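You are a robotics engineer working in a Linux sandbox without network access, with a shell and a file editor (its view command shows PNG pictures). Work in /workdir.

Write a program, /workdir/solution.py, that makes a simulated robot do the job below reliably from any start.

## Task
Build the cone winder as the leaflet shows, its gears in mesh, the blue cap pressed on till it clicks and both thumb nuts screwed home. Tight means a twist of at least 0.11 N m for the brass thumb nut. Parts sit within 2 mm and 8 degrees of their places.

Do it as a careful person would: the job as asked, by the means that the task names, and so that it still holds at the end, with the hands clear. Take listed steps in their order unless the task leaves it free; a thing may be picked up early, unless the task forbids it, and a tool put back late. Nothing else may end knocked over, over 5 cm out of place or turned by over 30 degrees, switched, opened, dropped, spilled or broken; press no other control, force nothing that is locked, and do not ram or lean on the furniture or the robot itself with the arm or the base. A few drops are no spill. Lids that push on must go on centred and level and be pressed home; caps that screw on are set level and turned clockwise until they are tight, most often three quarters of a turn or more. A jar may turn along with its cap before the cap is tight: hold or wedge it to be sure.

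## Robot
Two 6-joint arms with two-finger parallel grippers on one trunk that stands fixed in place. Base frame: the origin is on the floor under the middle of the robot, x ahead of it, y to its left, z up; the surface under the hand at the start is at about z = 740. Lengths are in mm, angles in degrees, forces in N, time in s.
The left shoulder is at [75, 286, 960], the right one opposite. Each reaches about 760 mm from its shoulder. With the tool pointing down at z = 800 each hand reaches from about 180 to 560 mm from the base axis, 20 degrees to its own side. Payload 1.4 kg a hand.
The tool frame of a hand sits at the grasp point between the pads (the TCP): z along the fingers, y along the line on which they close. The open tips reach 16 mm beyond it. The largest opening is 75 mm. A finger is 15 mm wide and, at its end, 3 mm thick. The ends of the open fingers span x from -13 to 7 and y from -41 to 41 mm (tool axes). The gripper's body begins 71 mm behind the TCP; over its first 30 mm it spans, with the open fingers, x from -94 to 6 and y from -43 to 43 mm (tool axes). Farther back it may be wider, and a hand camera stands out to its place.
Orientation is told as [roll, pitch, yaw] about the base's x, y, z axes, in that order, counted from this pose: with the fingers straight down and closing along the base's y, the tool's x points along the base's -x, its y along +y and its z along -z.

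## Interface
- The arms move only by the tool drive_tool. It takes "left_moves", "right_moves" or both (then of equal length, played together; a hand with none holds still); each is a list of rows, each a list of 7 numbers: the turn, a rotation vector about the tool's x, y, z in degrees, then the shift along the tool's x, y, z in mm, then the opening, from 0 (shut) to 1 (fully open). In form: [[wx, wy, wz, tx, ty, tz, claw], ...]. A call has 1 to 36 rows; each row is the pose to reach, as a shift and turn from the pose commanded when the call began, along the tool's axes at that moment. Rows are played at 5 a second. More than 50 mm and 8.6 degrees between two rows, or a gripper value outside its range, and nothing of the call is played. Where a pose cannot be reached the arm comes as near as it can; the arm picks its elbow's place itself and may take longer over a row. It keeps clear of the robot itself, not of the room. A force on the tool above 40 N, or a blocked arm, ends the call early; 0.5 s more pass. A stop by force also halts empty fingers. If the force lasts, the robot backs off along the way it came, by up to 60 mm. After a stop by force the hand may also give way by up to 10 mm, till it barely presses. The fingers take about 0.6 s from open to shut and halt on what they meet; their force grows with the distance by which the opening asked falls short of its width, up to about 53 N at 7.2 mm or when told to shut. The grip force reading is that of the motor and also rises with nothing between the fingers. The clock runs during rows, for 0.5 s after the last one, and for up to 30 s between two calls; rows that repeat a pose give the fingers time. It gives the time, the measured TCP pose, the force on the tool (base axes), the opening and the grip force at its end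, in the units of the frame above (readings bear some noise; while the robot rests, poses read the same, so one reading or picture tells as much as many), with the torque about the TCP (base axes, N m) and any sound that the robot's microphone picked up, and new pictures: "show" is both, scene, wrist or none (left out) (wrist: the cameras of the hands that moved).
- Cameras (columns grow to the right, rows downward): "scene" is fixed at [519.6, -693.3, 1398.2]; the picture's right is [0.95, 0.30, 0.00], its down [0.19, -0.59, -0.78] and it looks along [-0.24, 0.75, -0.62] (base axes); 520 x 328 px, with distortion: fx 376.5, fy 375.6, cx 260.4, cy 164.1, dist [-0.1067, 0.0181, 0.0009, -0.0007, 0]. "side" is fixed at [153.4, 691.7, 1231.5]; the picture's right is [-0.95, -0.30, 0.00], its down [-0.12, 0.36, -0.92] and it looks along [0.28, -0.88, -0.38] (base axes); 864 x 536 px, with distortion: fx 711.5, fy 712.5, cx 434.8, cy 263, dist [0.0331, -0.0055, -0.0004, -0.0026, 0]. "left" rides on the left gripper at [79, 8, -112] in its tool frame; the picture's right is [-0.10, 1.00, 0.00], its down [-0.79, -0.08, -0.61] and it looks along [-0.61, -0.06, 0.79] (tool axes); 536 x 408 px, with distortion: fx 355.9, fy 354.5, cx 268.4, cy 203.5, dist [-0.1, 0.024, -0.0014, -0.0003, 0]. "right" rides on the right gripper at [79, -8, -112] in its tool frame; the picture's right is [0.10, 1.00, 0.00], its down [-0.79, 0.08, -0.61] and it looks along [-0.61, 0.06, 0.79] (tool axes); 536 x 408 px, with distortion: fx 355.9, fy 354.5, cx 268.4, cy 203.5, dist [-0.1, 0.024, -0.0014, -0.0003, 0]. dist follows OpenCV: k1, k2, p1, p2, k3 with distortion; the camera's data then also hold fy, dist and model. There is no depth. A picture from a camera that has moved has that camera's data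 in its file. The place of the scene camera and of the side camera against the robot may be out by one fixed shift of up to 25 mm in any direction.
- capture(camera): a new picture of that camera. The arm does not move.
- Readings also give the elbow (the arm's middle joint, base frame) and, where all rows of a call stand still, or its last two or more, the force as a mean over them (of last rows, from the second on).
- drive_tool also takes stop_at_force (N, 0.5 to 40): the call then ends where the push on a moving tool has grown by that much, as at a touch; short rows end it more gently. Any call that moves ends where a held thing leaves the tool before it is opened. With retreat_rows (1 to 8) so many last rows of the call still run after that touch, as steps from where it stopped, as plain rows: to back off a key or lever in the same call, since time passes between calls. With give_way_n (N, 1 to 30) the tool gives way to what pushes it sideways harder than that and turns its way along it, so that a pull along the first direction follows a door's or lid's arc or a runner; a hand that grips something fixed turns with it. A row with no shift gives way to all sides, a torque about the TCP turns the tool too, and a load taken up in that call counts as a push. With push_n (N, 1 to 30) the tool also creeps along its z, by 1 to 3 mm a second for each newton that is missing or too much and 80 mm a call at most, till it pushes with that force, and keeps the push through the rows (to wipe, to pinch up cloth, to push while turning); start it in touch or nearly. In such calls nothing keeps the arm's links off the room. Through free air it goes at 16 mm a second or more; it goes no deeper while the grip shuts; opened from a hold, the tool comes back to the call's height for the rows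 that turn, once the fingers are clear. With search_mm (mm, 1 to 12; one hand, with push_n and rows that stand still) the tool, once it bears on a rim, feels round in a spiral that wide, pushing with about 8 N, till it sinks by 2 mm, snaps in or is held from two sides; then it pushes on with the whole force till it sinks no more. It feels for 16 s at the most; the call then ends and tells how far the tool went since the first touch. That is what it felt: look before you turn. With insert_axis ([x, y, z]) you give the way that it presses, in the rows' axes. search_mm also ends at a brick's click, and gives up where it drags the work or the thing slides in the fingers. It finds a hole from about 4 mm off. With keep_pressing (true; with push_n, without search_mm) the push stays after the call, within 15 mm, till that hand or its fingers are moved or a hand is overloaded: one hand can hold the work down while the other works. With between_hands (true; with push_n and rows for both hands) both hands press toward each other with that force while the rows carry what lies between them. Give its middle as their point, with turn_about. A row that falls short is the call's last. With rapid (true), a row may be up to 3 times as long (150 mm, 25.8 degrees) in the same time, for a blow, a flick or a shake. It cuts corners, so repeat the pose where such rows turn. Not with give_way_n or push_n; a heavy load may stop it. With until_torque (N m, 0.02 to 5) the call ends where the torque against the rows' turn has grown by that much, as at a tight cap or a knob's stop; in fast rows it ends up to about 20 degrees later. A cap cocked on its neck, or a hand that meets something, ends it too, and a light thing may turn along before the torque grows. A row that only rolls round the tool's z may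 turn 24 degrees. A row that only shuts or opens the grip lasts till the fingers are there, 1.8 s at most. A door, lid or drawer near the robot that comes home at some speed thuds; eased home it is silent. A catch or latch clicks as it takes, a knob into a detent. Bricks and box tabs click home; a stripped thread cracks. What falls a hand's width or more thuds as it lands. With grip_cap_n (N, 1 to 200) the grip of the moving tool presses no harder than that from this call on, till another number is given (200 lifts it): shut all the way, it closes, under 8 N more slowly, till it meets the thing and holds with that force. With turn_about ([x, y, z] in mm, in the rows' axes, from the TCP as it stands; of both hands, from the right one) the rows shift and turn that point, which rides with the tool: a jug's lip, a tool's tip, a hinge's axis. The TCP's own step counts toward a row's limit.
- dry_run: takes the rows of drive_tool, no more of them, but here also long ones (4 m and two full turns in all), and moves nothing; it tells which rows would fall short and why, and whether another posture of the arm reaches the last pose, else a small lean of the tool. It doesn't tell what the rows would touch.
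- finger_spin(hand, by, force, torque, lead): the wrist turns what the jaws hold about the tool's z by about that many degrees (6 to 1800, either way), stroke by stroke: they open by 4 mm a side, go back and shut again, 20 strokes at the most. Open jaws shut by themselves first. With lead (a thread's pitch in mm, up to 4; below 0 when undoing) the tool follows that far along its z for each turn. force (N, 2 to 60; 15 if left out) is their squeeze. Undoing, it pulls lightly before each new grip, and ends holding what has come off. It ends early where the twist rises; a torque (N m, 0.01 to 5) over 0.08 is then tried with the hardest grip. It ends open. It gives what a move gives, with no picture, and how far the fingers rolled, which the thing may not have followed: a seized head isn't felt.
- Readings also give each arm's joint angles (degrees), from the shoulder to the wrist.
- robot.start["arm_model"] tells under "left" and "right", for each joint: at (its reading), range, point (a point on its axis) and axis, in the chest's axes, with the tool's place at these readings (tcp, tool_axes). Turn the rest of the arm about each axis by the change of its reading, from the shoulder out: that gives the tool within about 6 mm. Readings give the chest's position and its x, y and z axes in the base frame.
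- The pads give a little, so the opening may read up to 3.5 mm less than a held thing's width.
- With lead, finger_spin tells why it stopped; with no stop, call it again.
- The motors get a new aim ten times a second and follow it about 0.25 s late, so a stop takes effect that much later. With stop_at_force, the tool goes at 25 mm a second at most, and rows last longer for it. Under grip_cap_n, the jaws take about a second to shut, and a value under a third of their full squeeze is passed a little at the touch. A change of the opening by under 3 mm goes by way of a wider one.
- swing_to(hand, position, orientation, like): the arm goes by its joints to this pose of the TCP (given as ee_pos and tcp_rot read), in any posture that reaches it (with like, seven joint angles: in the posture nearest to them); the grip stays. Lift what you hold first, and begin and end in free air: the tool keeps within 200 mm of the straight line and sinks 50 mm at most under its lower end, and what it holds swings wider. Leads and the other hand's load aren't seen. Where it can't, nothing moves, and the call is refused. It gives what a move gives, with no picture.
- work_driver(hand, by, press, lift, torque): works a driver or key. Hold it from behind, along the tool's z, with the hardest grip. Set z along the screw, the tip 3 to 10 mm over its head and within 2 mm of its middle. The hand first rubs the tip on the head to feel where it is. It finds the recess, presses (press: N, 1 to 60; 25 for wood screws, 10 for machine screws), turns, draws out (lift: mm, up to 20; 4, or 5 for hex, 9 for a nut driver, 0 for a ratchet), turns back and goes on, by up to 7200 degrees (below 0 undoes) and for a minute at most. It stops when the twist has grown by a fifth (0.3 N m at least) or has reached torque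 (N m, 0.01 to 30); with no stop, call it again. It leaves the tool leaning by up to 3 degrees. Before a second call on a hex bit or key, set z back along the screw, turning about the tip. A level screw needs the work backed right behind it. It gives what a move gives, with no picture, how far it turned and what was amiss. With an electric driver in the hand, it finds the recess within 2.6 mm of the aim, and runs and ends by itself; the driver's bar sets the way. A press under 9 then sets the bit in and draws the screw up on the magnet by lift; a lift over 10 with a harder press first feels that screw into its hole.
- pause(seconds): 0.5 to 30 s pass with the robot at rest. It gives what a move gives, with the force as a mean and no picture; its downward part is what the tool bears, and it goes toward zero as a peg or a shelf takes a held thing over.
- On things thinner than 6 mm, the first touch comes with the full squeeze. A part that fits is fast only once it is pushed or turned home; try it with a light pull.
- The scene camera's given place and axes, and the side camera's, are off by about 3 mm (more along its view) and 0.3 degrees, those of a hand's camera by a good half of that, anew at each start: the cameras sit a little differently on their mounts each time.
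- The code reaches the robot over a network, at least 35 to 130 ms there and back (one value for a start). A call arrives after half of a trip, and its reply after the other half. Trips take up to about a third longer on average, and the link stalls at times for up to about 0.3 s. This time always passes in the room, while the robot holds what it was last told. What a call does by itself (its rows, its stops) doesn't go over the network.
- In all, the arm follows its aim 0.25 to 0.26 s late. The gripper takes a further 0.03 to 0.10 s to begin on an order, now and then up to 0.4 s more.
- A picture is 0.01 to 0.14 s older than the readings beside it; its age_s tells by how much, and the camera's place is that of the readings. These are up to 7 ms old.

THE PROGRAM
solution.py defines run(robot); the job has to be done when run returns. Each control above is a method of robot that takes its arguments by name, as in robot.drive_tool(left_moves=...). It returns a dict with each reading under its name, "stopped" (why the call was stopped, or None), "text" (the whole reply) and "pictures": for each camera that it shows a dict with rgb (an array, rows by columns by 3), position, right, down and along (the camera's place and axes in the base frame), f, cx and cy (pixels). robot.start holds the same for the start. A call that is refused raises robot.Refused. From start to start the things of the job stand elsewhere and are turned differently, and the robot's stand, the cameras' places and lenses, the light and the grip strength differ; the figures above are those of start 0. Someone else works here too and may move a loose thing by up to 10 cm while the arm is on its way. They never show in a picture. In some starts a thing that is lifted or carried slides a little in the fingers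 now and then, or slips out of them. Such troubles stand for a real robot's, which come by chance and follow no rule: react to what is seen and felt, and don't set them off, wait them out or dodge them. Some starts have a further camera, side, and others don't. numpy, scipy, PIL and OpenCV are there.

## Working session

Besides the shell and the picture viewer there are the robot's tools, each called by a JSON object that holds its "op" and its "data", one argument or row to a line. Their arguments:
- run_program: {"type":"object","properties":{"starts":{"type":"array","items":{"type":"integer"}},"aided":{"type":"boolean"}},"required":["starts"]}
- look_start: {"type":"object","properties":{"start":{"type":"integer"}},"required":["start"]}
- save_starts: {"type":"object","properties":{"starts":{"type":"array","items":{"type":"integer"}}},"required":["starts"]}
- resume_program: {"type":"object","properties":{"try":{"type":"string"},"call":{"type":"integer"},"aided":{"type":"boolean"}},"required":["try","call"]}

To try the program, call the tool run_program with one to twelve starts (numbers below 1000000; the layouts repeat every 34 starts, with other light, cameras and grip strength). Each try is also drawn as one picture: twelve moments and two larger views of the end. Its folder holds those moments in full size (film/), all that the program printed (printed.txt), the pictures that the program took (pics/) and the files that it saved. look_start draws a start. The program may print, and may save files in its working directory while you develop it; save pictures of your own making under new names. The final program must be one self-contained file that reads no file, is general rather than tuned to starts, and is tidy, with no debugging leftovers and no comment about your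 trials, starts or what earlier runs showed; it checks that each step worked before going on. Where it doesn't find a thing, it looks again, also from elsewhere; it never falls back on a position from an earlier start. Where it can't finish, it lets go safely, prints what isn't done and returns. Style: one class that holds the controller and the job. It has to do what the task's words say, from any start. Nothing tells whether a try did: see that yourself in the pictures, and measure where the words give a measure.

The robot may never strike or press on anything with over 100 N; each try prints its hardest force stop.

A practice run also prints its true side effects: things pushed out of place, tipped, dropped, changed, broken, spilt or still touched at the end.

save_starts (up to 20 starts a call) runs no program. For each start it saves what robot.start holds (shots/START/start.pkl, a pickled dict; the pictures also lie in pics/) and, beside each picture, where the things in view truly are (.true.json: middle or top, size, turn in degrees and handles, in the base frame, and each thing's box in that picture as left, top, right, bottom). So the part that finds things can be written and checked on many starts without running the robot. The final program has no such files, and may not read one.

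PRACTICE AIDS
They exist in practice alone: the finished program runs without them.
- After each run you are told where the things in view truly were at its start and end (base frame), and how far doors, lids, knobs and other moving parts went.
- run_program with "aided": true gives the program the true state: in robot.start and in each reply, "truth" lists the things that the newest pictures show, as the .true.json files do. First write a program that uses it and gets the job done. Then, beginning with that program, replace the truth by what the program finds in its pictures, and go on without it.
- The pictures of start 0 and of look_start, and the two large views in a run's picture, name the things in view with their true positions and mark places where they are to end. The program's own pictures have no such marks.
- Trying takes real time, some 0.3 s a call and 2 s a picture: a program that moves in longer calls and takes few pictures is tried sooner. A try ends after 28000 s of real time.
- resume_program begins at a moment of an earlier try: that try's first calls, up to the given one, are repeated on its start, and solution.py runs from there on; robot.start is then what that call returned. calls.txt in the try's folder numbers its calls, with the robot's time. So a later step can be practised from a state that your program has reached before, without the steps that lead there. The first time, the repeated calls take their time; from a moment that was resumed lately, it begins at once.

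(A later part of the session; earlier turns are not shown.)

```bash
cd /workdir/dev; cat src/c_models.py src/d_arms.py
```

```text
# ---------------------------------------------------------------- the winder

TABLE = 740.0
BENCH = ((205, 720), (-440, 300))
PLATE = 12.0
LEFT_SHAFT = Record(at=(0, 53.5), top=PLATE + 61.0)
MIDDLE_SHAFT = Record(at=(0, -7.35), top=PLATE + 30.7)
SPINDLE = Record(at=(0, -45.5), top=PLATE + 121.5)
TAB = Record(at=(-42.25, -86.45), top=PLATE + 15.4)
SHAFTS = (LEFT_SHAFT, MIDDLE_SHAFT, SPINDLE)
WASHER = PLATE + 1.6
GEAR_SEAT = PLATE + 3.8


def part_kind(name, solids, patch, tone, grip=None, period=360.0, yaws=(0,), grain=1.5):
    """A kind of part. Its frame lies at its foot, on the axis of its hole.

    patch is the radius and height of a ring on its top and tone the mean and spread of the colour seen there.
    period is the turn after which it fits again, yaws are the turns at which it is sought.
    """
    return Record(name=name, model=shape(*solids), height=max(solid.high for solid in solids), patch=patch,
                  tone=np.array(tone), grip=grip, period=period, yaws=yaws, grain=grain)


def grip(width, floor, at=(0, 0), yaws=None):
    """Where a part is held: its width there, the height of the finger tips, and the turns that flats allow."""
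    return Record(width=width, floor=floor, at=at, yaws=yaws)


def bore(height, radius=4.1):
    return mark(drum(radius, 0, height))


BASE = part_kind(
    "base",
    [block(59.8, 104.95, 0, PLATE - 2.35, at=(0, -2.75), rounded=True, sign=-1, trust=0.5),
     mark(block(6.17, 37.9, 0, PLATE, at=(-49.2, 17.3), sign=1)),
     block(3.0, 7.03, PLATE, TAB.top, at=TAB.at, trust=0.4),
     *[mark(drum(3.8, 0, PLATE + 0.5, at=at, sign=1, trust=0.6))
       for at in ((-50.25, 92.6), (50.25, 92.6), (50.25, -98.6), (-50.25, -48.4))],
     *[mark(drum(10.15, 0, WASHER, at=shaft.at, sign=1)) for shaft in SHAFTS],
     *[drum(3.95, WASHER, shaft.top, at=shaft.at, rims=(False, False), trust=0.4) for shaft in SHAFTS]],
    patch=(32, PLATE), tone=((-0.45, -0.31, -0.2), (0.25, 0.045, 0.04)), grain=3.0)
SMALL_GEAR = part_kind(
    "small gear",
    [teeth(12, [(11.6, 2.0), (15, 1.7), (17.2, 0.7)], 9.4), drum(11.1, 9.4, 32.6), block(7.72, 7.72, 32.6, 42.8),
     bore(42.8, 4.0)],
    patch=(6, 25), tone=((-0.16, -0.11, -0.21), (0.25, 0.03, 0.045)),
    grip=grip(22.2, 13), period=90, yaws=np.arange(0, 90, 7.5))
BRASS_GEAR = part_kind(
    "brass gear",
    [teeth(18, [(19.1, 2.0), (22.5, 1.67), (24.8, 0.77)], 8.9), drum(10.1, 8.9, 17.9), bore(17.9)],
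    patch=(15, 9), tone=((-0.35, 0.06, 0.27), (0.35, 0.03, 0.07)),
    grip=grip(20.2, 10.5), period=20, yaws=(0, 5, 10, 15))
LARGE_GEAR = part_kind(
    "large gear",
    [teeth(30, [(34.1, 1.96), (37.5, 1.66), (39.8, 0.76)], 9.5), drum(12.1, 9.5, 33.8), block(7.95, 7.95, 33.8, 45.0),
     bore(45.0)],
    patch=(27, 9.5), tone=((-0.4, 0.58, -0.23), (0.3, 0.09, 0.05)),
    grip=grip(24.2, 13), period=180, yaws=(0, 3, 6, 9))
CRANK = part_kind(
    "crank",
    [block(13.05, 13.05, 0, 11.8), mark(block(8.35, 8.35, 0, 11.8)), block(23.8, 9.0, 0, 8.0, at=(-36.85, 0)),
     drum(8.55, 8, 47.1, at=(-50.3, 0), rims=(True, False)),
     drum(8.55, 47.1, 52.5, 4.8, at=(-50.3, 0), rims=(False, True))],
    patch=(11, 11.8), tone=((-0.62, -0.14, -0.26), (0.2, 0.03, 0.04)),
    grip=grip(17.1, 14, at=(-50.3, 0)), yaws=np.arange(0, 360, 5))
CONE_PLATE = part_kind(
    "cone plate", [drum(26.0, 0, 12.2), mark(block(8.2, 8.2, 0, 12.2))],
    patch=(18, 12), tone=((-0.4, 0.13, 0.02), (0.3, 0.025, 0.035)),
    grip=grip(52, 3), period=90, yaws=np.arange(0, 90, 10))
CAP = part_kind(
    "blue cap", [drum(8.5, 0, 12.8)],
    patch=(4, 12.8), tone=((-0.2, -0.45, -0.72), (0.3, 0.07, 0.08)), grip=grip(17, 3), period=0)
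CONE = part_kind(
    "cone", [drum(20.0, 4.5, 60, 11.4), bore(60, 4.0)],
    patch=(6, 35), tone=((0.08, 0.025, 0.05), (0.25, 0.035, 0.03)), grip=grip(40, 3), period=0)
NUT = part_kind(
    "thumb nut", [drum(13, 1.0, 13.2), bore(13.6, 4.5)],
    patch=(9, 13.5), tone=((-0.14, 0.05, 0.31), (0.35, 0.03, 0.08)), grip=grip(26, 3.5), period=0)
GUIDE = part_kind(
    "yarn guide",
    [block(15, 10.8, 0, 17.3), drum(5.2, 17.3, 75, rims=(True, False)), block(9.5, 3.5, 75, 93.5, trust=0.0)],
    patch=(9, 17), tone=((-0.62, -0.29, -0.21), (0.2, 0.05, 0.04)),
    grip=grip(30, 6, yaws=(90, -90)), period=180, yaws=np.arange(0, 180, 10))
KINDS = (LARGE_GEAR, CAP, CONE_PLATE, BRASS_GEAR, CRANK, GUIDE, SMALL_GEAR, CONE, NUT, NUT)
SLAB = shape(block(120, 435, 0, 882, at=(52, 0)))


# ---------------------------------------------------------------- the hand

PAD = np.array([1.4, 0.0, 10.0])
WIDEST = 75.0


def finger_outline(gap):
    """The silhouette of both fingers, as the hand's own camera sees them."""
    back = np.array([[6.8, 2.76, 13], [6.8, 5.06, 0], [6.8, 6.96, -11], [6.8, 9.24, -17], [6.8, 20.56, -44]])
    front = np.array([[-14, -0.27, 4], [-26, 0.38, -10], [-42, 1.73, -26]])
    tip = np.array([[6.8, 0.5, 14.43], [6.8, 1.7, 14.43]])
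    return shape(*[line((points + [0, gap / 2, 0]) * [1, side, 1], np.array(outward) * [1, side, 1])
                   for side in (-1, 1) for points, outward in ((back, (0, 1, 0)), (front, (0, -1, 0)), (tip, (0, 0, 1)))])


def box_corners(xs, ys, zs):
    return np.array([(x, y, z) for x in xs for y in ys for z in zs], float)


def hand_hulls(gap):
    """The fingers and the palm, in the tool's frame."""
    finger = np.array([[6.8, 0, 16], [6.8, 2.3, 16], [-4, 0, 16], [-4, 2.3, 16], [6.8, 0, -10], [6.8, 23.5, -48],
                       [6.8, 23.5, -62], [6.8, 3, -62], [-45, 2, -28], [-45, 3, -62], [-45, 15, -62]])
    fingers = [(finger + [0, gap / 2, 0]) * [1, side, 1] for side in (-1, 1)]
    return [hull(points) for points in (*fingers, box_corners((-94, 8), (-50, 50), (-58, -100)))]


def hand_points(gap):
    """Points on the hand's surface in the tool's frame: those of the fingers and those of its body."""
    fingers = []
    for z in np.linspace(16, -62, 17):
        front = np.interp(z, (-58, -43, -30, -20, 0, 16), (-94, -67, -47, -35, -17, -4))
        thick = np.interp(z, (-48, -12, 0, 16), (23.5, 7.2, 5.0, 2.3))
        share = np.linspace(0, 1, int((6.8 - front) / 8) + 3)
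        fingers += [(6.8 + (front - 6.8) * k, thick + (min(thick, 5 + 8 * (z < -50)) - thick) * k, z) for k in share]
        fingers += [(6.8, 0, z), (front, 0, z), (6.8, thick / 2, z)]
    fingers = np.vstack([(np.array(fingers) + [0, gap / 2, 0]) * [1, side, 1] for side in (-1, 1)])
    across = np.linspace(-43, 43, 13)
    body = [box_corners((7, -4, -15, -75, -85, -94), across, [-62]), box_corners(range(-69, -15, 7), across, [-71]),
            box_corners((7, -94), across, (-80, -101)), box_corners((-20, -45, -70), (-43, 43), (-85, -101)),
            box_corners((-15, -73, -125), (-29, 0, 29), (-140, -190)), box_corners(range(0, 70, 10), [0], [-120]),
            box_corners((68, 88, 108), (-22, 0, 22), (-104, -122, -142))]
    return fingers, np.vstack(body)


def hand_pose(point, yaw, tilt):
    """The tool's pose with the pads' middle at a point, heading along yaw and the fingers tilted outward."""
    axes = turn([0, 0, yaw]) @ turn([0, -tilt, 0]) @ np.diag([-1.0, 1.0, -1.0])
    return frame(np.asarray(point, float) - axes @ PAD, axes)


def grip_pose(kind, pose, yaw, tilt):
    """The tool's pose that holds a part which stands at a pose."""
    lowest = 6 * np.cos(np.radians(tilt)) + 5.4 * np.sin(np.radians(tilt))
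    return hand_pose(carry(pose, [*kind.grip.at, 0]) + [0, 0, kind.grip.floor + lowest], yaw, tilt)


def heading_of(tool):
    return np.degrees(np.arctan2(-tool[0, 1], tool[1, 1]))


def tilt_of(tool):
    return np.degrees(np.arctan2(tool[2, 0], -tool[2, 2]))


# ---------------------------------------------------------------- the arms

JOINTS = [0, 1, 3, 4, 5, 6]
FRICTION = np.array([0.22, 0.65, 0.55, 0.4, 0.3, 0.27])
LINK_MASSES = np.array([0, 1.2, 1.0, 0.45, 0.4, 0.7])
# The errors of an arm, as mean and spread: joint zeros, sag per N m, backlash, the tool's seat,
# the arm's own place, and a last small error that changes with the posture.
ERROR_MEAN = np.r_[np.zeros(6), 0, 0, 0, 0.6, 0.2, 0, -0.2, 0, 0, 0, -0.1, -0.05, np.zeros(15)]
LOCAL_SPREAD = np.r_[[0.5] * 3, [0.12] * 3]
ERROR_SPREAD = np.r_[[2.0] * 6, 0.01, 0.1, 0.15, 0.4, 0.4, 0.01, 0.12, 0.03, 0.05, 0.05, 0.1, 0.1,
                     [0.8] * 3, [0.2] * 3, 20, 20, 1.5, LOCAL_SPREAD]


def read_pose(reply, side):
    roll, pitch, yaw = reply[side + "_tcp_rot"]
    axes = turn([0, 0, yaw]) @ turn([0, pitch, 0]) @ turn([roll, 0, 0]) @ np.diag([-1.0, 1.0, -1.0])
    return frame(reply[side + "_ee_pos"], axes)


def camera_pose(picture):
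    return frame(picture["position"], np.c_[picture["right"], picture["down"], picture["along"]])


def make_arm(start, side):
    model = start["arm_model"][side]
    points, axes = np.array(model["point"])[JOINTS], np.array(model["axis"])[JOINTS]
    axes /= np.linalg.norm(axes, axis=1)[:, None]
    twists = np.zeros((6, 4, 4))
    twists[:, :3, :3] = np.cross(np.eye(3), axes[:, None])
    twists[:, :3, 3] = np.cross(points, axes)
    reading = read_pose(start, side)
    mount = inverse(reading) @ camera_pose(start["pictures"][side])
    return Record(side=side, outward=1 if side == "left" else -1, points=points, axes=axes, twists=twists,
                  chest=frame(start["chest position"], np.transpose(start["chest axes"])),
                  zero=np.array(model["at"])[JOINTS], limits=np.array(model["range"])[JOINTS],
                  flange=frame(model["tcp"], np.transpose(model["tool_axes"])), given_mount=mount, mount=mount,
                  joints=np.array(model["at"])[JOINTS], command=reading, sides=np.zeros(6), sag=np.zeros(6), opening=WIDEST,
                  gap=WIDEST, errors=ERROR_MEAN.copy(), spread=spread_of(*ERROR_SPREAD), last_look=np.zeros(6),
                  calibrated=False, parked=False, held=None)


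def forward(arm, joints):
    """The tool's pose for joint angles (or arrays of them), with the joints' places and axes."""
    motion = np.broadcast_to(arm.chest, np.shape(joints)[:-1] + (4, 4))
    angles = np.radians(joints - arm.zero)[..., None, None]
    points, axes = [], []
    for k, twist in enumerate(arm.twists):
        points.append(motion[..., :3, :3] @ arm.points[k] + motion[..., :3, 3])
        axes.append(motion[..., :3, :3] @ arm.axes[k])
        angle = angles[..., k, :, :]
        motion = motion @ (np.eye(4) + np.sin(angle) * twist + (1 - np.cos(angle)) * (twist @ twist))
    return motion @ arm.flange, np.stack(points, -2), np.stack(axes, -2)


def solve(arm, poses, joints=None):
    """Joint angles that bring the tool to the poses, or as near as it gets."""
    if joints is None:
        place = poses[..., :2, 3] - arm.points[0, :2]
        bearing = np.degrees(np.arctan2(place[..., 1], place[..., 0]))
        roll = wrap(bearing - np.degrees(np.arctan2(-poses[..., 0, 1], poses[..., 1, 1])))
        joints = np.stack(np.broadcast_arrays(bearing, 35.0, 90.0, 35.0, 90.0, roll), -1)
    for _ in range(25):
        tools, points, axes = forward(arm, joints)
        miss = offset(tools, poses) * [1, 1, 1, 4, 4, 4]
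        if np.abs(miss).max() < 0.005:
            break
        slope = np.concatenate([np.radians(np.cross(axes, tools[..., None, :3, 3] - points)), 4 * axes], -1)
        step = np.linalg.solve(slope @ np.swapaxes(slope, -1, -2) + 0.01 * np.eye(6), slope @ miss[..., None])[..., 0]
        joints = joints + step * 20 / np.maximum(np.abs(step).max(-1, keepdims=True), 20)
        joints[..., 2] = np.maximum(joints[..., 2], 18)
    return joints


def weight_torques(arm, joints):
    tools, points, axes = forward(arm, joints)
    middles = points.copy()
    middles[..., 1:3, :] = (points[..., 1:3, :] + points[..., 2:4, :]) / 2
    middles[..., 3:5, :] = points[..., 4:6, :]
    middles[..., 5, :] = (tools @ [-35, 0, -110, 1])[..., :3]
    borne = np.triu(np.ones((6, 6))) * LINK_MASSES
    levers = borne @ middles - borne.sum(1)[:, None] * points
    return (axes * np.cross(levers, [0, 0, -9.81e-3])).sum(-1)


def small_motions(steps):
    poses = np.zeros(steps.shape[:-1] + (4, 4)) + np.eye(4)
    cross = np.cross(np.eye(3), np.radians(steps[..., None, 3:]))
    poses[..., :3, :3] += cross + cross @ cross / 2
    poses[..., :3, 3] = steps[..., :3]
    return poses


def true_tool(arm, joints=None, sides=None, errors=None):
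    """Where the tool truly is when the joints read so, after moving toward these sides."""
    joints = arm.joints if joints is None else joints
    sides = arm.sides if sides is None else sides
    errors = arm.errors if errors is None else errors
    bent = joints + errors[..., :6] + errors[..., 6:12] * weight_torques(arm, joints) + errors[..., 12:18] * sides
    tools = forward(arm, bent)[0] @ small_motions(errors[..., 18:24] + errors[..., 27:33])
    tools[..., :3, 3] += errors[..., 24:27]
    return tools


def aim(arm, poses, sides=0.0, joints=None):
    """The joint readings at which the tool truly has the poses."""
    joints = solve(arm, poses, joints)
    for _ in range(2):
        joints = solve(arm, poses @ inverse(true_tool(arm, joints, sides)) @ forward(arm, joints)[0], joints)
    return joints


def strain(arm, poses):
    """A cost for each pose that grows as the arm nears its full stretch or a joint's end; above 100 out of reach."""
    joints = aim(arm, poses)
    points = forward(arm, joints)[1]
    full = np.linalg.norm(np.diff(arm.points[1:4], axis=0), axis=1).sum()
    stretch = np.linalg.norm(points[..., 3, :] - points[..., 1, :], axis=-1) / full
    room = np.minimum(joints - arm.limits[:, 0], arm.limits[:, 1] - joints).min(-1)
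    missed = np.abs(offset(true_tool(arm, joints, 0.0), poses)).max(-1) > 0.5
    return (np.interp(stretch, (0.9, 0.96, 0.985, 0.99), (0, 1, 5, 200)) + np.interp(room, (3, 5, 15), (200, 3, 0))
            + 200 * missed)


def between(start, end, step_mm=45.0, step_deg=8.0):
    """Evenly spaced poses from after start up to end."""
    step = offset(start, end)
    count = max(1, int(np.ceil(max(np.linalg.norm(step[:3]) / step_mm, np.linalg.norm(step[3:]) / step_deg))))
    return [nudge(start, step * k / count) for k in range(1, count + 1)]
```

```bash
cd /workdir/dev; cat src/e_job.py
```

```text
# ---------------------------------------------------------------- the job

TILTS = np.arange(0, 46, 5.0)
HEADINGS = np.arange(-126, 127, 6.0)


class Trouble(Exception):
    """A step didn't work out."""


class WinderBuilder:
    def __init__(self, robot):
        self.robot = robot
        self.arms = [make_arm(robot.start, side) for side in ("right", "left")]
        self.base = None
        self.parts = [Record(kind=kind, pose=None, seated=False) for kind in KINDS]
        self.reply = robot.start

    # ------------------------------------------------------------ moving

    def take_readings(self, reply):
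        self.reply = reply
        for arm in self.arms:
            arm.joints = solve(arm, read_pose(reply, arm.side), np.array(reply[arm.side + "_joint angles"])[JOINTS])
            arm.gap = reply[arm.side + "_finger_gap"]

    def play(self, arm, commands, opening=None, **options):
        """Command the tool through poses, one a row. Returns why the robot stopped early, or None."""
        arm.opening = arm.opening if opening is None else opening
        path = []
        for command in commands:
            path += between(path[-1] if path else arm.command, command)
        for first in range(0, len(path), 36):
            some, back = path[first:first + 36], inverse(arm.command)
            rows = [[*turn_of(step[:3, :3]).tolist(), *step[:3, 3].tolist(), float(arm.opening / WIDEST)]
                    for step in (back @ pose for pose in some)]
            self.take_readings(self.robot.drive_tool(**{arm.side + "_moves": rows}, **options))
            arm.command = some[-1]
            if self.reply["stopped"]:
                arm.command, arm.sag = read_pose(self.reply, arm.side), np.zeros(6)
                return self.reply["stopped"]
        return None

    def follow(self, arm, path, opening=None, touching=False, **options):
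        """Move through joint readings, one a row, leading each joint by its friction and its sag."""
        leads, last = [], arm.joints
        for joints in path:
            arm.sides = np.clip(arm.sides + (joints - last) / 0.2, -1, 1)
            leads.append(joints + FRICTION * arm.sides + arm.sag)
            last = joints
        stopped = self.play(arm, forward(arm, np.array(leads))[0], opening, **options)
        if not (touching or stopped):
            arm.sag = arm.sag + np.clip(last - arm.joints, -1, 1) / 2
        return stopped

    def trace(self, arm, poses, **options):
        """Move the tool through poses, one a row."""
        return self.follow(arm, aim(arm, np.array(poses), arm.sides, np.tile(arm.joints, (len(poses), 1))), **options)

    def glide(self, arm, pose, step=10.0, **options):
        """Move the tool along a straight line, easing into its end."""
        start = true_tool(arm)
        poses = [start, *between(start, pose, step)]
        return self.trace(arm, [*poses[1:-1], nudge(pose, offset(pose, poses[-2]) / 3), pose], **options)

    def settle(self, arm, pose, tolerance=1.2):
        """Come to a pose in free air, and try again while the arm comes to rest beside it."""
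        for _ in range(3):
            if self.glide(arm, pose):
                raise Trouble(f"the {arm.side} hand was held up")
            if np.linalg.norm(offset(true_tool(arm), pose)[:3] * [1, 1, 0.4]) < tolerance:
                break

    def grasp(self, arm, opening, force=200):
        """Move the fingers only."""
        self.play(arm, [arm.command], opening, grip_cap_n=force)

    def travel(self, arm, goal, opening=None):
        """Go to a pose over everything that stands in the way, and no higher."""
        for other in self.arms:
            if other is not arm and not other.parked:
                self.park(other)
        self.cross(arm, goal, opening)
        arm.parked = False

    def park(self, arm):
        self.cross(arm, hand_pose((290, 400 * arm.outward, 960), 10 * arm.outward, 0), None)
        arm.parked = True

    def cross(self, arm, goal, opening):
        gap = arm.gap if arm.held or opening is None else max(arm.gap, opening)
        start = true_tool(arm)
        wanted = 12 if arm.calibrated else 40
        options = []
        for level in np.arange(min(start[2, 3], goal[2, 3]), max(start[2, 3], goal[2, 3], 1000) + 1, 15):
            ends = [self.reachable_over(arm, pose, level) for pose in (start, goal)]
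            first, last = aim(arm, np.array(ends))
            count = int(max(np.abs(last - first).max() / 7, np.linalg.norm(offset(*ends)[:3]) / 35)) + 1
            across = np.linspace(first, last, count + 1)
            room = self.clearance(true_tool(arm, np.linspace(first, last, 3 * count + 1)), gap, arm.held).min()
            options.append((min(room, wanted), -level, ends, across))
            if room >= wanted:
                break
        _, _, ends, across = max(options, key=lambda option: option[:2])
        path = [*aim(arm, np.array(between(start, ends[0], 25))), *across[1:]]
        path += [*aim(arm, np.array(between(ends[1], goal, 20)))] if ends[1] is not goal else []
        if self.follow(arm, path, opening):
            raise Trouble(f"the {arm.side} arm was held up on its way")

    @staticmethod
    def reachable_over(arm, pose, level):
        """The pose raised toward a level as far as the arm reaches."""
        lifts = np.linspace(level - pose[2, 3], 0, 9)
        if lifts[0] < 1:
            return pose
        poses = np.array([raised(pose, lift) for lift in lifts])
        return next(iter(poses[strain(arm, poses) < 100]), pose)

    # ------------------------------------------------------------ room for the hand

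    def standing(self, but=None):
        """The shapes and poses of all known things that rest on the table or on the base."""
        held = [arm.held.part for arm in self.arms if arm.held]
        things = [(part.kind.model, part.pose) for part in self.parts
                  if part.pose is not None and all(part is not other for other in (but, *held))]
        return things + ([(BASE.model, self.base)] if self.base is not None else [])

    def clearance(self, tools, gap, held=None, but=None):
        """The least distance of the hand, and of what it holds, from all things, for an array of tool poses."""
        fingers, body = hand_points(gap)
        load = [carry(held.pose, solid.corners) for solid in held.part.kind.model.solids
                if solid.corners is not None] if held else []
        local = np.vstack([body, fingers, *load]).astype(np.float32)
        points = local @ np.swapaxes(tools[:, :3, :3], 1, 2).astype(np.float32) + tools[:, None, :3, 3].astype(np.float32)
        least = np.minimum(points[:, :len(body), 2].min(1) - TABLE - 30, distance_over(SLAB, points).min(1))
        lowest, highest = points.min((0, 1)), points.max((0, 1))
        for model, pose in self.standing(but):
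            if np.all((pose[:2, 3] > lowest[:2] - 130) & (pose[:2, 3] < highest[:2] + 130)):
                flat = inverse(upright(pose[:3, 3], yaw_of(pose)))
                least = np.minimum(least, distance_over(model, carry(flat, points)).min(1))
        return least

    def awkwardness(self, arm, part, pose, lift, spare):
        """A cost for each tilt and heading with which an arm may hold a part at a pose and rise from there."""
        kind = part.kind
        tools = np.array([grip_pose(kind, pose, yaw, tilt) for tilt in TILTS for yaw in HEADINGS])
        cost = np.maximum(strain(arm, tools), strain(arm, frame((0, 0, lift)) @ tools) / 2)
        able = cost < 100
        if able.any():
            room = self.clearance(tools[able], kind.grip.width + spare, but=part)
            body = carry(inverse(pose), np.swapaxes(tools[able, :3] @ np.c_[hand_points(0)[1], np.ones(len(hand_points(0)[1]))].T, 1, 2))
            room = np.minimum(room, distance_over(kind.model, body).min(1))
            cost[able] += np.interp(room, (-3, 0, 2, 5, 12), (200, 30, 8, 2.5, 0))
        return cost.reshape(len(TILTS), len(HEADINGS))

    def plan(self, part, seat):
        """The cheapest way to take a part and set it on a seat with one grip."""
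        kind, plans = part.kind, []
        for arm in self.arms:
            taking = self.awkwardness(arm, part, part.pose, kind.height - kind.grip.floor + 25, 12)
            release = raised(seat.pose, seat.drop)
            setting = self.awkwardness(arm, part, release, TABLE + seat.top + 14 - release[2, 3], 5)
            twist = yaw_of(seat.pose) - yaw_of(part.pose)
            twists = np.arange(-240, 241, 6.0) if not seat.period else twist + seat.period * np.arange(
                -(400 // seat.period), 400 // seat.period + 1)
            firsts = HEADINGS if kind.grip.yaws is None else wrap(yaw_of(part.pose) + np.array(kind.grip.yaws))
            lasts = firsts[:, None] + twists
            for tilt, take, put in zip(TILTS, taking, setting):
                cost = (np.interp(firsts, HEADINGS, take, 200, 200)[:, None] + np.interp(lasts, HEADINGS, put, 200, 200)
                        + (np.abs(firsts[:, None]) + np.abs(lasts)) / 100 + (tilt / 30) ** 2)
                row, column = np.unravel_index(np.argmin(cost), cost.shape)
                plans.append(Record(cost=cost[row, column], arm=arm, tilt=tilt, first=firsts[row],
                                    last=lasts[row, column]))
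        return min(plans, key=lambda plan: plan.cost)

    # ------------------------------------------------------------ seeing

    def calibrate_camera(self, arm, picture):
        """Find where the camera sits on the hand, from the outline of the open fingers."""
        view, outline = make_view(picture, arm.given_mount), finger_outline(arm.gap)
        best = max((fit(view, outline, np.eye(4), spread_of(1.7, 1.7, 1.7, 0.17, 0.17, 0.17), (5, 3, 2), start=frame(step))
                    for step in box_corners(*[(-2.5, 0, 2.5)] * 3)), key=lambda result: result.support)
        arm.mount = inverse(best.pose) @ arm.given_mount
        return best.support > 0.6

    def blockers(self, but=None):
        return [planes for model, pose in self.standing(but) if model is not BASE.model or but is not BASE
                for planes in placed(model.hulls, pose)]

    def aim_view(self, view):
        """Set a view's camera where the arm's present calibration puts it."""
        view.tool = true_tool(view.arm, view.joints, view.sides)
        self.shift_view(view, view.tool)

    @staticmethod
    def shift_view(view, tool):
        view.tool, view.eye, view.blockers = tool, tool @ view.arm.mount, placed(hand_hulls(view.gap), tool)

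    def look(self, arm, touching=False):
        """Take a picture. Where it shows the base, that corrects the camera's pose and, in free air, the arm's errors."""
        picture = self.robot.capture(camera=arm.side)["pictures"][arm.side]
        arm.joints = solve(arm, camera_pose(picture) @ inverse(arm.given_mount), arm.joints)
        view = make_view(picture, None)
        view.arm, view.joints, view.sides, view.gap, view.on_base = arm, arm.joints, arm.sides, arm.gap, False
        kept = np.exp(-np.abs(arm.joints - arm.last_look).max() / 30)
        fade = np.r_[np.ones(27), np.full(6, kept)]
        arm.errors, arm.last_look = arm.errors * fade, arm.joints
        arm.spread = arm.spread * np.outer(fade, fade) + spread_of(*np.zeros(27), *LOCAL_SPREAD) * (1 - kept ** 2)
        self.aim_view(view)
        start = None
        if not arm.calibrated:
            found = search_base(view)
            if found is None or found.support < 0.55 or found.count < 50:
                return view
            if self.base is None:
                self.base = self.level_base(view, found.pose)
            start = found.pose
        self.sight_base(view, start, touching)
        return view

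    @staticmethod
    def level_base(view, seen):
        """Where the base stands, given that it lies level on the table and that the camera errs mostly at the wrist."""
        wrist = carry(view.tool, [-44, 0, -200])
        return upright([*(wrist + seen[:3, :3].T @ (seen[:3, 3] - wrist))[:2], TABLE])

    def sight_base(self, view, start, touching):
        arm = view.arm
        trials = arm.errors + np.vstack([np.zeros(33), np.eye(33) * 0.01])
        tools = true_tool(arm, view.joints, view.sides, trials)
        slope = offset(self.base, tools[0] @ inverse(tools[1:]) @ self.base).T / 0.01
        loose = spread_of(3, 3, 3, 0.6, 0.6, 0.6) if touching else spread_of(0.2, 0.2, 0.2, 0.04, 0.04, 0.04)
        spread = slope @ arm.spread @ slope.T + loose
        blockers = self.blockers(BASE)
        if arm.held:
            blockers += placed(arm.held.part.kind.model.hulls, view.tool @ arm.held.pose)
        reaches = (3, 2) if start is not None else (8, 5, 3, 2)
        result = fit(view, BASE.model, self.base, spread, reaches, blockers, start)
        if result.support < 0.55 and result.share > 0.15 and start is None:
            steps = [np.r_[step, 0, 0, 0] for step in box_corners((-4, 0, 4), (-4, 0, 4), [0])]
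            result = max((fit(view, BASE.model, self.base, 4 * spread, (6, 4, 2.5, 2), blockers, nudge(self.base, step))
                          for step in steps), key=lambda result: result.count)
        view.base_fit = result
        if result.support < 0.5 or result.count < 15:
            return
        if not touching:
            gain = arm.spread @ slope.T @ np.linalg.inv(spread)
            arm.errors = arm.errors + gain @ offset(self.base, result.pose)
            arm.spread = arm.spread - gain @ (spread - result.spread) @ gain.T
            arm.calibrated = True
        view.on_base = True
        self.shift_view(view, self.base @ inverse(result.pose) @ view.tool)

    def viewpoint(self, arm, point, height, tilt=0.0):
        """A pose, as near to the given tilt as the arm reaches, whose camera has a point in the clear part of its picture."""
        bearing = np.degrees(np.arctan2(*(np.asarray(point[:2]) - arm.points[0, :2])[::-1]))
        poses = []
        for lean in np.arange(tilt, 41, 5):
            pose = hand_pose((0, 0, 0), np.clip(bearing, -35, 35), lean)
            eye, ray = (pose @ arm.mount)[:3, 3], pose[:3, :3] @ turn([0, -24, 0])[:, 2]
            poses.append(frame(point - ray * height / -ray[2] - eye) @ pose)
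        return poses[int(np.argmin(strain(arm, np.array(poses)) + 0.3 * np.arange(len(poses))))]

    def survey(self, parts):
        """Look over the table with both hands till the parts have been seen from two places."""
        spots = [(0, 480, -90, 0), (1, 480, 0, 0), (1, 340, 110, -10), (0, 350, -210, -10), (0, 500, -250, 0),
                 (0, 320, -40, -10), (1, 520, 140, 0), (1, 330, -20, -10), (0, 560, -100, 0), (1, 560, 20, 0)]
        views, sightings = [], []
        for part in parts:
            part.pose = None
        for index, x, y, tilt in spots:
            arm = self.arms[index]
            self.travel(arm, self.viewpoint(arm, np.array([x, y, TABLE]), 320, tilt), 0)
            views.append(self.look(arm))
            while views and all(arm.calibrated for arm in self.arms):
                view = views.pop()
                if not view.on_base:
                    self.aim_view(view)
                for kind in {part.kind.name: part.kind for part in parts if part.pose is None}.values():
                    sightings += [(kind, found) for found in search_part(view, kind, *middle_and_half(BENCH), self.blockers(), 4)]
                self.identify(parts, sightings, 0.85)
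            if all(part.pose is not None for part in parts):
                return
        if not all(arm.calibrated for arm in self.arms):
            raise Trouble("the base wasn't found")
        self.identify(parts, sightings, 0.45)

    def identify(self, parts, sightings, needed):
        """Give each part the free place that its sightings speak for most, if their scores add up to enough."""
        for part in parts:
            if part.pose is not None:
                continue
            found = [result for kind, result in sightings
                     if kind is part.kind and result.score > 0.3 and self.is_free(result.pose[:3, 3])]
            groups = [[other for other in found if np.linalg.norm(offset(one.pose, other.pose)[:2]) < 10] for one in found]
            best = max(groups, key=lambda group: sum(result.score - 0.1 for result in group), default=[])
            if sum(result.score for result in best) > needed:
                pose = max(best, key=lambda result: result.score).pose
                part.pose = upright([*pose[:2, 3], TABLE], yaw_of(pose))

    def is_free(self, place):
        return all(distance_over(model, carry(inverse(pose), [[*place[:2], TABLE - 50]]))[0] > 4
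                   for model, pose in self.standing())

    def locate(self, view, part, reach):
        """Find a loose part near its last place. Returns the fit, or None."""
        blockers = self.blockers(part)
        found = search_part(view, part.kind, part.pose[:2, 3], (reach, reach), blockers)
        if not found or found[0].score < 0.3:
            return None
        pose = upright([*found[0].pose[:2, 3], TABLE], yaw_of(found[0].pose))
        spread = spread_of(4, 4, 1.2, 0.3, 0.3, 4)
        starts = [pose @ upright(yaw=yaw) for yaw in (range(0, 180, 12) if part.kind is LARGE_GEAR else [0])]
        return max((fit(view, part.kind.model, start, spread, (5, 3, 2), blockers) for start in starts),
                   key=lambda result: result.support)

    def see_held(self, view):
        """Measure how the held part sits in the fingers, between which it may slide and swing."""
        held = view.arm.held
        prior = view.tool @ held.pose
        about = np.kron(np.eye(2), turn([0, 0, heading_of(view.tool)]))
        about[:3, 3:] = np.radians(np.cross(about[3:, 3:].T, prior[:3, 3] - carry(view.tool, PAD))).T
        spread = about @ spread_of(0.8, 0.5, 0.8, 0.6, 2, 2) @ about.T
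        result = fit(view, held.part.kind.model, prior, spread, (6, 4, 2.5, 2), self.blockers())
        self.note("held", view.arm.gap, result.support, result.count, offset(prior, result.pose), offset(np.eye(4), result.pose), self.true_of(held.part.kind))
        if result.support > 0.3:
            held.pose = inverse(view.tool) @ result.pose
        return result

    def see_seated(self, arm, part, seat, yaws=(0,)):
        """Look whether a part sits on its seat, and note how it is turned there."""
        view, model = self.look(arm), part.kind.model
        blockers = self.blockers(part)
        spread = spread_of(0.7, 0.7, 1.5, 0.4, 0.4, 3)
        fits = [fit(view, model, raised(seat, lift) @ upright(yaw=yaw), spread, (4, 2.5, 2), blockers)
                for yaw in yaws for lift in (0, 5, 10)]
        best = max(fits, key=lambda result: result.support)
        self.note("seated", part.kind.name, best.support, best.count, offset(seat, best.pose), self.true_of(part.kind))
        part.pose = upright(seat[:3, 3], yaw_of(best.pose))
        return best.support > 0.35 and best.pose[2, 3] < seat[2, 3] + 2.5

    # ------------------------------------------------------------ taking a part

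    def reach_for(self, part, seat):
        """Bring an open hand over a loose part, in a way that suits its seat. Returns the plan."""
        kind = part.kind
        for _ in range(5):
            if part.pose is None:
                self.survey([part])
            if part.pose is None:
                raise Trouble(f"the {kind.name} wasn't found")
            plan = self.plan(part, seat)
            self.note("plan", kind.name, plan.arm.side, plan.tilt, plan.first, plan.last, plan.cost)
            over = raised(grip_pose(kind, part.pose, plan.first, plan.tilt), kind.height - kind.grip.floor + 25)
            self.travel(plan.arm, over, min(kind.grip.width + 14, WIDEST))
            before, found = part.pose, self.locate(self.look(plan.arm), part, 25)
            part.pose = found and found.pose
            if found:
                twist = wrap(yaw_of(found.pose) - yaw_of(before), seat.period) if seat.period else 0.0
                self.note("located", found.support, offset(before, found.pose), self.true_of(kind))
                if abs(twist) < 11 and np.linalg.norm(offset(before, found.pose)[:2]) < 8:
                    plan.first += twist if kind.grip.yaws else 0.0
                    return plan
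        raise Trouble(f"the {kind.name} didn't stay in its place")

    def pick(self, part, seat):
        """Take a loose part and lift it a little. Returns the plan."""
        plan, kind = self.reach_for(part, seat), part.kind
        arm, target = plan.arm, grip_pose(kind, part.pose, plan.first, plan.tilt)
        self.settle(arm, raised(target, kind.height - kind.grip.floor + 6), 2.0)
        self.glide(arm, raised(target, 2), step=8)
        self.settle(arm, target, 1.5)
        view = self.look(arm)
        found = fit(view, kind.model, part.pose, spread_of(2, 2, 0.7, 0.2, 0.2, 2), (6, 4, 2.5, 2), self.blockers(part))
        part.pose = found.pose
        self.note("at grip", found.support, offset(view.tool, grip_pose(kind, part.pose, plan.first, plan.tilt)))
        self.grasp(arm, 0)
        held = inverse(view.tool) @ part.pose
        arm.held = Record(part=part, pose=frame((0, -carry(held, [*kind.grip.at, kind.grip.floor + 6])[1], 0)) @ held)
        self.glide(arm, raised(true_tool(arm), 20), step=8)
        self.see_held(self.look(arm))
        return plan

    # ------------------------------------------------------------ setting a part

    @staticmethod
    def load(arm):
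        """The pose of the part that an arm holds."""
        return true_tool(arm) @ arm.held.pose

    @staticmethod
    def tool_at(arm, pose, height=None):
        """The tool's pose that holds its part at a pose, or over it at a height above the table."""
        return raised(pose, 0 if height is None else TABLE + height - pose[2, 3]) @ inverse(arm.held.pose)

    def bring(self, plan, seat):
        """Carry the held part over its seat. Returns the pose there that suits the hand best."""
        arm, goal = plan.arm, seat.pose
        twist = wrap(plan.last - heading_of(self.tool_at(arm, goal)))
        goal = goal @ upright(yaw=twist - wrap(twist, seat.period) if seat.period else twist)
        if plan.tilt > 27:
            self.travel(arm, self.tool_at(arm, goal, seat.top + 14) @ frame((110, 0, -60)))
            self.see_held(self.look(arm))
        self.travel(arm, self.tool_at(arm, goal, seat.top + 14))
        self.see_held(self.look(arm))
        return goal

    def lower(self, arm, goal, height, step=6.0, **options):
        """Move the held part along the upright through a pose to a height. Returns the height that it reached."""
        start = self.load(arm)[2, 3] - TABLE
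        levels = np.linspace(start, height, int(abs(height - start) / step) + 2)
        self.trace(arm, [self.tool_at(arm, goal, level) for level in (*levels[1:-1], (levels[-2] + 2 * height) / 3, height)],
                   touching=True, **options)
        self.note("  lowered to", height, offset(raised(goal, TABLE + height - goal[2, 3]), self.load(arm)), self.reply[arm.side + "_force"], arm.gap)
        return self.load(arm)[2, 3] - TABLE

    def find_hole(self, arm, goal, top, catch=2.2):
        """Lower the held part past a tip. After each miss, aim where the hole is then most likely."""
        spots = table_grid((0, 0), (6, 6), 0.5)[:, :2]
        near = np.square(spots[:, None] - spots).sum(2)
        odds = (1 + np.square(spots).sum(1) / 8) ** -2.5
        for attempt in range(12):
            spot = spots[np.argmax(np.exp(-near / (2 * (catch ** 2 / 2 + 1))) @ odds)]
            aimed = frame((*spot, 0)) @ goal
            self.settle(arm, self.tool_at(arm, aimed, top + 4), 1.5)
            self.note("  over", spot, offset(raised(goal, TABLE + top - goal[2, 3]), self.load(arm)))
            if self.lower(arm, aimed, top - 7, 3) < top - 3.5:
                return
            odds *= 1 - 0.9 * np.exp(-np.square(np.square(spots - offset(goal, self.load(arm))[:2]).sum(1) / catch ** 2))
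            self.lower(arm, aimed, top + 8)
            if attempt % 2:
                self.see_held(self.look(arm))
        raise Trouble(f"the {arm.held.part.kind.name} didn't find its place")

    def let_go(self, arm, pose):
        """Open the fingers round a part that is to rest at a pose, and rise clear of it."""
        part = arm.held.part
        self.grasp(arm, part.kind.grip.width + 9)
        arm.held, part.pose = None, pose
        self.glide(arm, raised(true_tool(arm), part.kind.height - part.kind.grip.floor + 12))

    def seat(self, at, height, top, yaw=0.0, period=0, drop=0.0):
        """A place on the base. top is the height that a part must clear, drop how far over the place it may be let go."""
        return Record(pose=self.base @ upright((*at, height), yaw), period=period, top=top, drop=drop)

    def part(self, kind):
        return next(part for part in self.parts if part.kind is kind)

    # ------------------------------------------------------------ the steps of the leaflet

    def set_small_gear(self):
        part, seat = self.part(SMALL_GEAR), self.seat(SPINDLE.at, GEAR_SEAT, SPINDLE.top, drop=36)
        plan = self.pick(part, seat)
        arm, goal = plan.arm, self.bring(plan, seat)
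        self.find_hole(arm, goal, seat.top)
        self.slide_down(arm, goal, seat)
        self.let_go(arm, goal)
        self.see_seated(arm, part, goal, (-10, 0, 10))

    def slide_down(self, arm, goal, seat):
        """Lower a part along its shaft as far as the palm allows, in a grip so light that it can right itself."""
        heights = goal[2, 3] - TABLE + np.arange(0, seat.drop + 1, 2.0)
        body = hand_points(0)[1]
        room = [distance_over(BASE.model, carry(inverse(self.base) @ self.tool_at(arm, goal, height), body)).min()
                for height in heights]
        self.grasp(arm, 0, 10)
        self.lower(arm, goal, next(iter(heights[np.array(room) > 6]), heights[-1]), 8)

    def set_meshing_gear(self, kind, shaft, partner, period):
        """Set a gear on its shaft, with its teeth between those of a gear that is there."""
        part, other = self.part(kind), self.part(partner)
        count, other_count = kind.model.solids[0].count, partner.model.solids[0].count
        seat = self.seat(shaft.at, GEAR_SEAT, shaft.top, period=period)
        toward = np.degrees(np.arctan2(*(other.pose - seat.pose)[1::-1, 3]))
        plan = self.pick(part, seat)
        arm, goal = plan.arm, self.bring(plan, seat)
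        meshing = toward - (180 - (toward + 180 - yaw_of(other.pose)) * other_count) / count
        twist = wrap(meshing - yaw_of(goal), 360 / count)
        self.find_hole(arm, goal @ upright(yaw=twist), seat.top)
        for share in (0, 1 / 3, -1 / 3, 1 / 6, -1 / 6, 1 / 2, 0, 1 / 4, -1 / 4):
            aimed = goal @ upright(yaw=twist + share * 360 / count)
            self.lower(arm, aimed, GEAR_SEAT + 13)
            if self.lower(arm, aimed, GEAR_SEAT + 1, 3) < GEAR_SEAT + 5:
                break
        else:
            raise Trouble(f"the {kind.name} didn't mesh")
        goal = goal if kind is LARGE_GEAR else aimed
        self.lower(arm, goal, GEAR_SEAT - 1)
        self.let_go(arm, goal)
        self.see_seated(arm, part, goal)

    def set_on_square(self, kind, gear, shaft, yaw):
        """Set a part with a square hole on a gear's square, turned as near to a yaw as the square allows."""
        part, under = self.part(kind), self.part(gear)
        square = gear.model.solids[2]
        seat = self.seat(shaft.at, GEAR_SEAT + square.low, shaft.top, yaw + wrap(yaw_of(under.pose) - yaw, 90), kind.period)
        plan = self.pick(part, seat)
        arm, goal = plan.arm, self.bring(plan, seat)
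        self.settle(arm, self.tool_at(arm, goal, seat.top + 5), 2.0)
        self.lower(arm, goal, GEAR_SEAT + square.high + 6)
        self.see_held(self.look(arm))
        self.find_hole(arm, goal, GEAR_SEAT + square.high, 1.5)
        self.lower(arm, goal, GEAR_SEAT + square.low - 3)
        self.let_go(arm, goal)
        self.see_seated(arm, part, goal)

    def press_cap(self, arm, goal):
        """Push the held cap down its shaft, harder and harder till it clicks."""
        self.settle(arm, self.tool_at(arm, goal, MIDDLE_SHAFT.top + 4), 1)
        for depth in (4, 12, 20, 28, 36, 46, 56):
            self.lower(arm, goal, goal[2, 3] - TABLE - depth)
            if "snap" in self.reply["text"]:
                break
        self.lower(arm, goal, goal[2, 3] - TABLE)

    def set_cone(self):
        part, seat = self.part(CONE), self.seat(SPINDLE.at, GEAR_SEAT + 44.8, SPINDLE.top)
        plan = self.pick(part, seat)
        arm, goal = plan.arm, self.bring(plan, seat)
        self.find_hole(arm, goal, seat.top)
        self.slide_down(arm, goal, seat)
        self.let_go(arm, goal)
        self.see_seated(arm, part, goal)

    def note(self, *things):
        pass

    def begin(self):
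        for arm in self.arms:
            self.calibrate_camera(arm, self.robot.start["pictures"][arm.side])
        self.survey(self.parts)


def run(robot):
    WinderBuilder(robot).build()
```

```bash
cd /workdir/dev; cat x5.py x6.py x7.py lib.py; ls /workdir /workdir/runs; ls /workdir/runs/013_start0 | head -50; cat /workdir/shots/0/pics/*scene.true.json | head -120
```

```text
def experiment(w):
    w.begin(); w.checkpoint('survey')
    w.set_small_gear(); w.checkpoint('small')
    w.set_meshing_gear(BRASS_GEAR, MIDDLE_SHAFT, SMALL_GEAR, 20); w.checkpoint('brass')
    w.set_meshing_gear(LARGE_GEAR, LEFT_SHAFT, BRASS_GEAR, 90); w.checkpoint('large')
RESUME = ('011_start0', 'large')
def experiment(w):
    for k in (SMALL_GEAR, BRASS_GEAR, LARGE_GEAR): w.part(k).pose[2, 3] = TABLE + GEAR_SEAT
    w.set_on_square(CRANK, LARGE_GEAR, LEFT_SHAFT, -90); w.checkpoint('crank')
    part = w.part(CAP); seat = w.seat(MIDDLE_SHAFT.at, GEAR_SEAT + 18, MIDDLE_SHAFT.top)
    plan = w.pick(part, seat); arm = plan.arm; goal = w.bring(plan, seat); w.checkpoint('overcap')
    w.settle(arm, w.tool_at(arm, goal, seat.top + 4), 1)
    for h in (36, 30, 24, 18, 12, 6, 0, -6, -12):
        w.lower(arm, goal, h) if h > 30 else w.trace(arm, [w.tool_at(arm, goal, h + 3), w.tool_at(arm, goal, h), w.tool_at(arm, goal, h)], touching=True)
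        w.note('press', h, offset(goal, w.load(arm)), w.reply[arm.side + '_force'], w.reply[arm.side + '_moment'], 'lag', solve(arm, arm.command, arm.joints) - arm.joints, arm.gap)
        w.look(arm, True); w.note(w.true_of(CAP))
RESUME = ('012_start0', 'overcap')
def experiment(w):
    arm = w.arms[0]; goal = w.seat(MIDDLE_SHAFT.at, GEAR_SEAT + 19.5, 0).pose @ upright(yaw=yaw_of(w.load(arm)))
    w.press_cap(arm, goal); w.let_go(arm, goal); w.see_seated(arm, w.part(CAP), goal); w.checkpoint('cap')
    w.see_seated(arm, w.part(SMALL_GEAR), w.part(SMALL_GEAR).pose)
    w.set_on_square(CONE_PLATE, SMALL_GEAR, SPINDLE, 0); w.checkpoint('plate')
    w.set_cone(); w.checkpoint('cone')
    part = w.part(NUT); seat = w.seat(LEFT_SHAFT.at, GEAR_SEAT + 45.8, LEFT_SHAFT.top)
    plan = w.pick(part, seat); arm = plan.arm; goal = w.bring(plan, seat); w.checkpoint('overnut')
    w.settle(arm, w.tool_at(arm, goal, seat.top + 4), 1)
    w.lower(arm, goal, seat.top - 8, 3); w.look(arm, True); w.note(w.true_of(NUT))
    w.lower(arm, goal, seat.top - 14, 3); w.look(arm, True); w.note(w.true_of(NUT))
    w.checkpoint('onnut')
import build,numpy as np
open('/workdir/dev/_sol.py','w').write(build.source())
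from _sol import *
from common import load,truth,save,tile,camR,pickle
from base import rpy
np.set_printoptions(precision=2,suppress=True,linewidth=170)
KINDS={'small gear wheel':SMALL_GEAR,'brass gear wheel':BRASS_GEAR,'large gear wheel':LARGE_GEAR,'crank handle':CRANK,'cone plate':CONE_PLATE,'blue cap':CAP,'winding cone':CONE,'brass thumb nut':NUT,'yarn guide':GUIDE}
def truepose(t):
    p=upright(np.r_[t['centre'][:2],t['foot_top_z'][0]],t['yaw']+(10 if t['name'][:7]=='brass g' else 0))
    return p@frame((24,0,0)) if t['name']=='crank handle' else p
def canvas(view,z=2):
    im=cv2.resize(view.smooth,None,fx=z,fy=z,interpolation=cv2.INTER_CUBIC); return np.clip(255*(np.maximum(im,0)/255.)**.75,0,255).astype(np.uint8)
def dots(im,view,model,pose,z=2,blockers=(),col=(0,255,255)):
    px=sight(view,model,pose,blockers).pixels
    for u in px: cv2.circle(im,tuple(np.int32(np.round((u+.5)*z-.5))),1 if z>2 else 0,col,-1)
    return px
def startview(d,h):
    p=d['pictures'][h]; tool=frame(d[h+'_ee_pos'],rpy(d[h+'_tcp_rot']))
    return make_view(p,frame(p['position'],camR(p).T),placed(hand_hulls(75),tool))
/workdir:
dev
pics
runs
shots
solution.py
start0
view

/workdir/runs:
003_start0
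004_start0
005_start0
006_start0
007_start0
008_start0
009_start0
010_start0
011_start0
011_start10
012_start0
013_start0
calls.txt
ck_cap.pkl
ck_cone.pkl
ck_onnut.pkl
ck_overnut.pkl
ck_plate.pkl
film
film.png
log.pkl
log.txt
pics
printed.txt
solution.py
v041.jpg
v042.jpg
v043.jpg
v044.jpg
v045.jpg
v046.jpg
v047.jpg
v048.jpg
v049.jpg
v050.jpg
v051.jpg
v052.jpg
v053.jpg
v054.jpg
v055.jpg
v056.jpg
v057.jpg
v058.jpg
v059.jpg
v060.jpg
v061.jpg
{"time_s": 0.0, "things": [{"name": "large gear wheel", "centre": [471.0, 161.0, 763.0], "size": [80.0, 79.0, 46.0], "yaw": -103.0, "tilt": 0, "foot_top_z": [740.0, 785.0], "box": [321, 144, 349, 168]}, {"name": "brass gear wheel", "centre": [479.0, -189.0, 749.0], "size": [49.0, 50.0, 19.0], "yaw": -75.0, "tilt": 0, "foot_top_z": [740.0, 759.0], "box": [302, 243, 326, 265]}, {"name": "small gear wheel", "centre": [411.0, -185.0, 762.0], "size": [34.0, 34.0, 44.0], "yaw": -79.0, "tilt": 0, "foot_top_z": [740.0, 783.0], "box": [275, 230, 291, 252]}, {"name": "crank handle", "centre": [365.0, 159.0, 766.0], "size": [76.0, 27.0, 53.0], "yaw": -115.0, "tilt": 0, "foot_top_z": [740.0, 793.0], "box": [287, 133, 309, 160]}, {"name": "cone plate", "centre": [288.0, -140.0, 746.0], "size": [53.0, 53.0, 12.0], "yaw": -59.0, "tilt": 0, "foot_top_z": [740.0, 752.0], "box": [225, 208, 248, 228]}, {"name": "winding cone", "centre": [353.0, -243.0, 770.0], "size": [40.0, 40.0, 60.0], "yaw": -81.0, "tilt": 0, "foot_top_z": [740.0, 800.0], "box": [239, 237, 259, 268]}, {"name": "yarn guide", "centre": [451.0, -284.0, 787.0], "size": [30.0, 22.0, 94.0], "yaw": -124.0, "tilt": 0, "foot_top_z": [740.0, 833.0], "box": [280, 258, 300, 297]}, {"name": "brass thumb nut", "centre": [374.0, 85.0, 747.0], "size": [27.0, 27.0, 15.0], "yaw": -90.0, "tilt": 0, "foot_top_z":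 [740.0, 755.0], "box": [290, 161, 301, 170]}, {"name": "brass thumb nut", "centre": [275.0, 32.0, 747.0], "size": [27.0, 27.0, 15.0], "yaw": -57.0, "tilt": 0, "foot_top_z": [740.0, 755.0], "box": [249, 166, 260, 176]}, {"name": "blue cap", "centre": [246.0, 96.0, 747.0], "size": [18.0, 18.0, 14.0], "yaw": -71.0, "tilt": 0, "foot_top_z": [740.0, 753.0], "box": [249, 152, 255, 160]}, {"name": "black peg", "centre": [380.0, 265.0, 761.0], "size": [13.0, 13.0, 33.0], "yaw": -90.0, "tilt": 0, "foot_top_z": [745.0, 778.0], "box": [309, 122, 314, 130]}, {"name": "black peg", "centre": [420.0, 265.0, 761.0], "size": [13.0, 13.0, 33.0], "yaw": -90.0, "tilt": 0, "foot_top_z": [745.0, 778.0], "box": [322, 125, 327, 133]}, {"name": "black peg", "centre": [380.0, 305.0, 761.0], "size": [13.0, 13.0, 33.0], "yaw": -90.0, "tilt": 0, "foot_top_z": [745.0, 778.0], "box": [312, 116, 316, 123]}, {"name": "black peg", "centre": [460.0, 265.0, 761.0], "size": [13.0, 13.0, 33.0], "yaw": -90.0, "tilt": 0, "foot_top_z": [745.0, 778.0], "box": [335, 127, 340, 134]}, {"name": "black peg", "centre": [420.0, 305.0, 761.0], "size": [13.0, 13.0, 33.0], "yaw": -90.0, "tilt": 0, "foot_top_z": [745.0, 778.0], "box": [324, 118, 329, 126]}, {"name": "black peg", "centre": [380.0, 345.0, 761.0], "size": [13.0, 13.0, 33.0], "yaw": -90.0, "tilt": 0, "foot_top_z": [745.0, 778.0], "box": [314, 110, 318, 117]}]}
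```

View /workdir/start0/pics/000_scene.png

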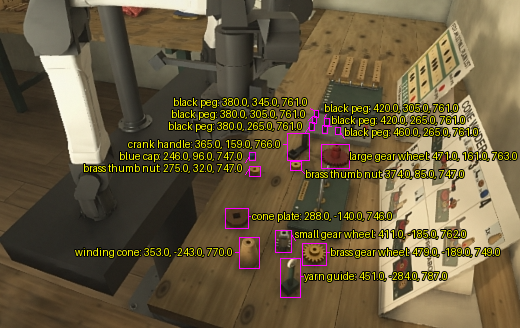

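View /workdir/runs/013_start0/film.png

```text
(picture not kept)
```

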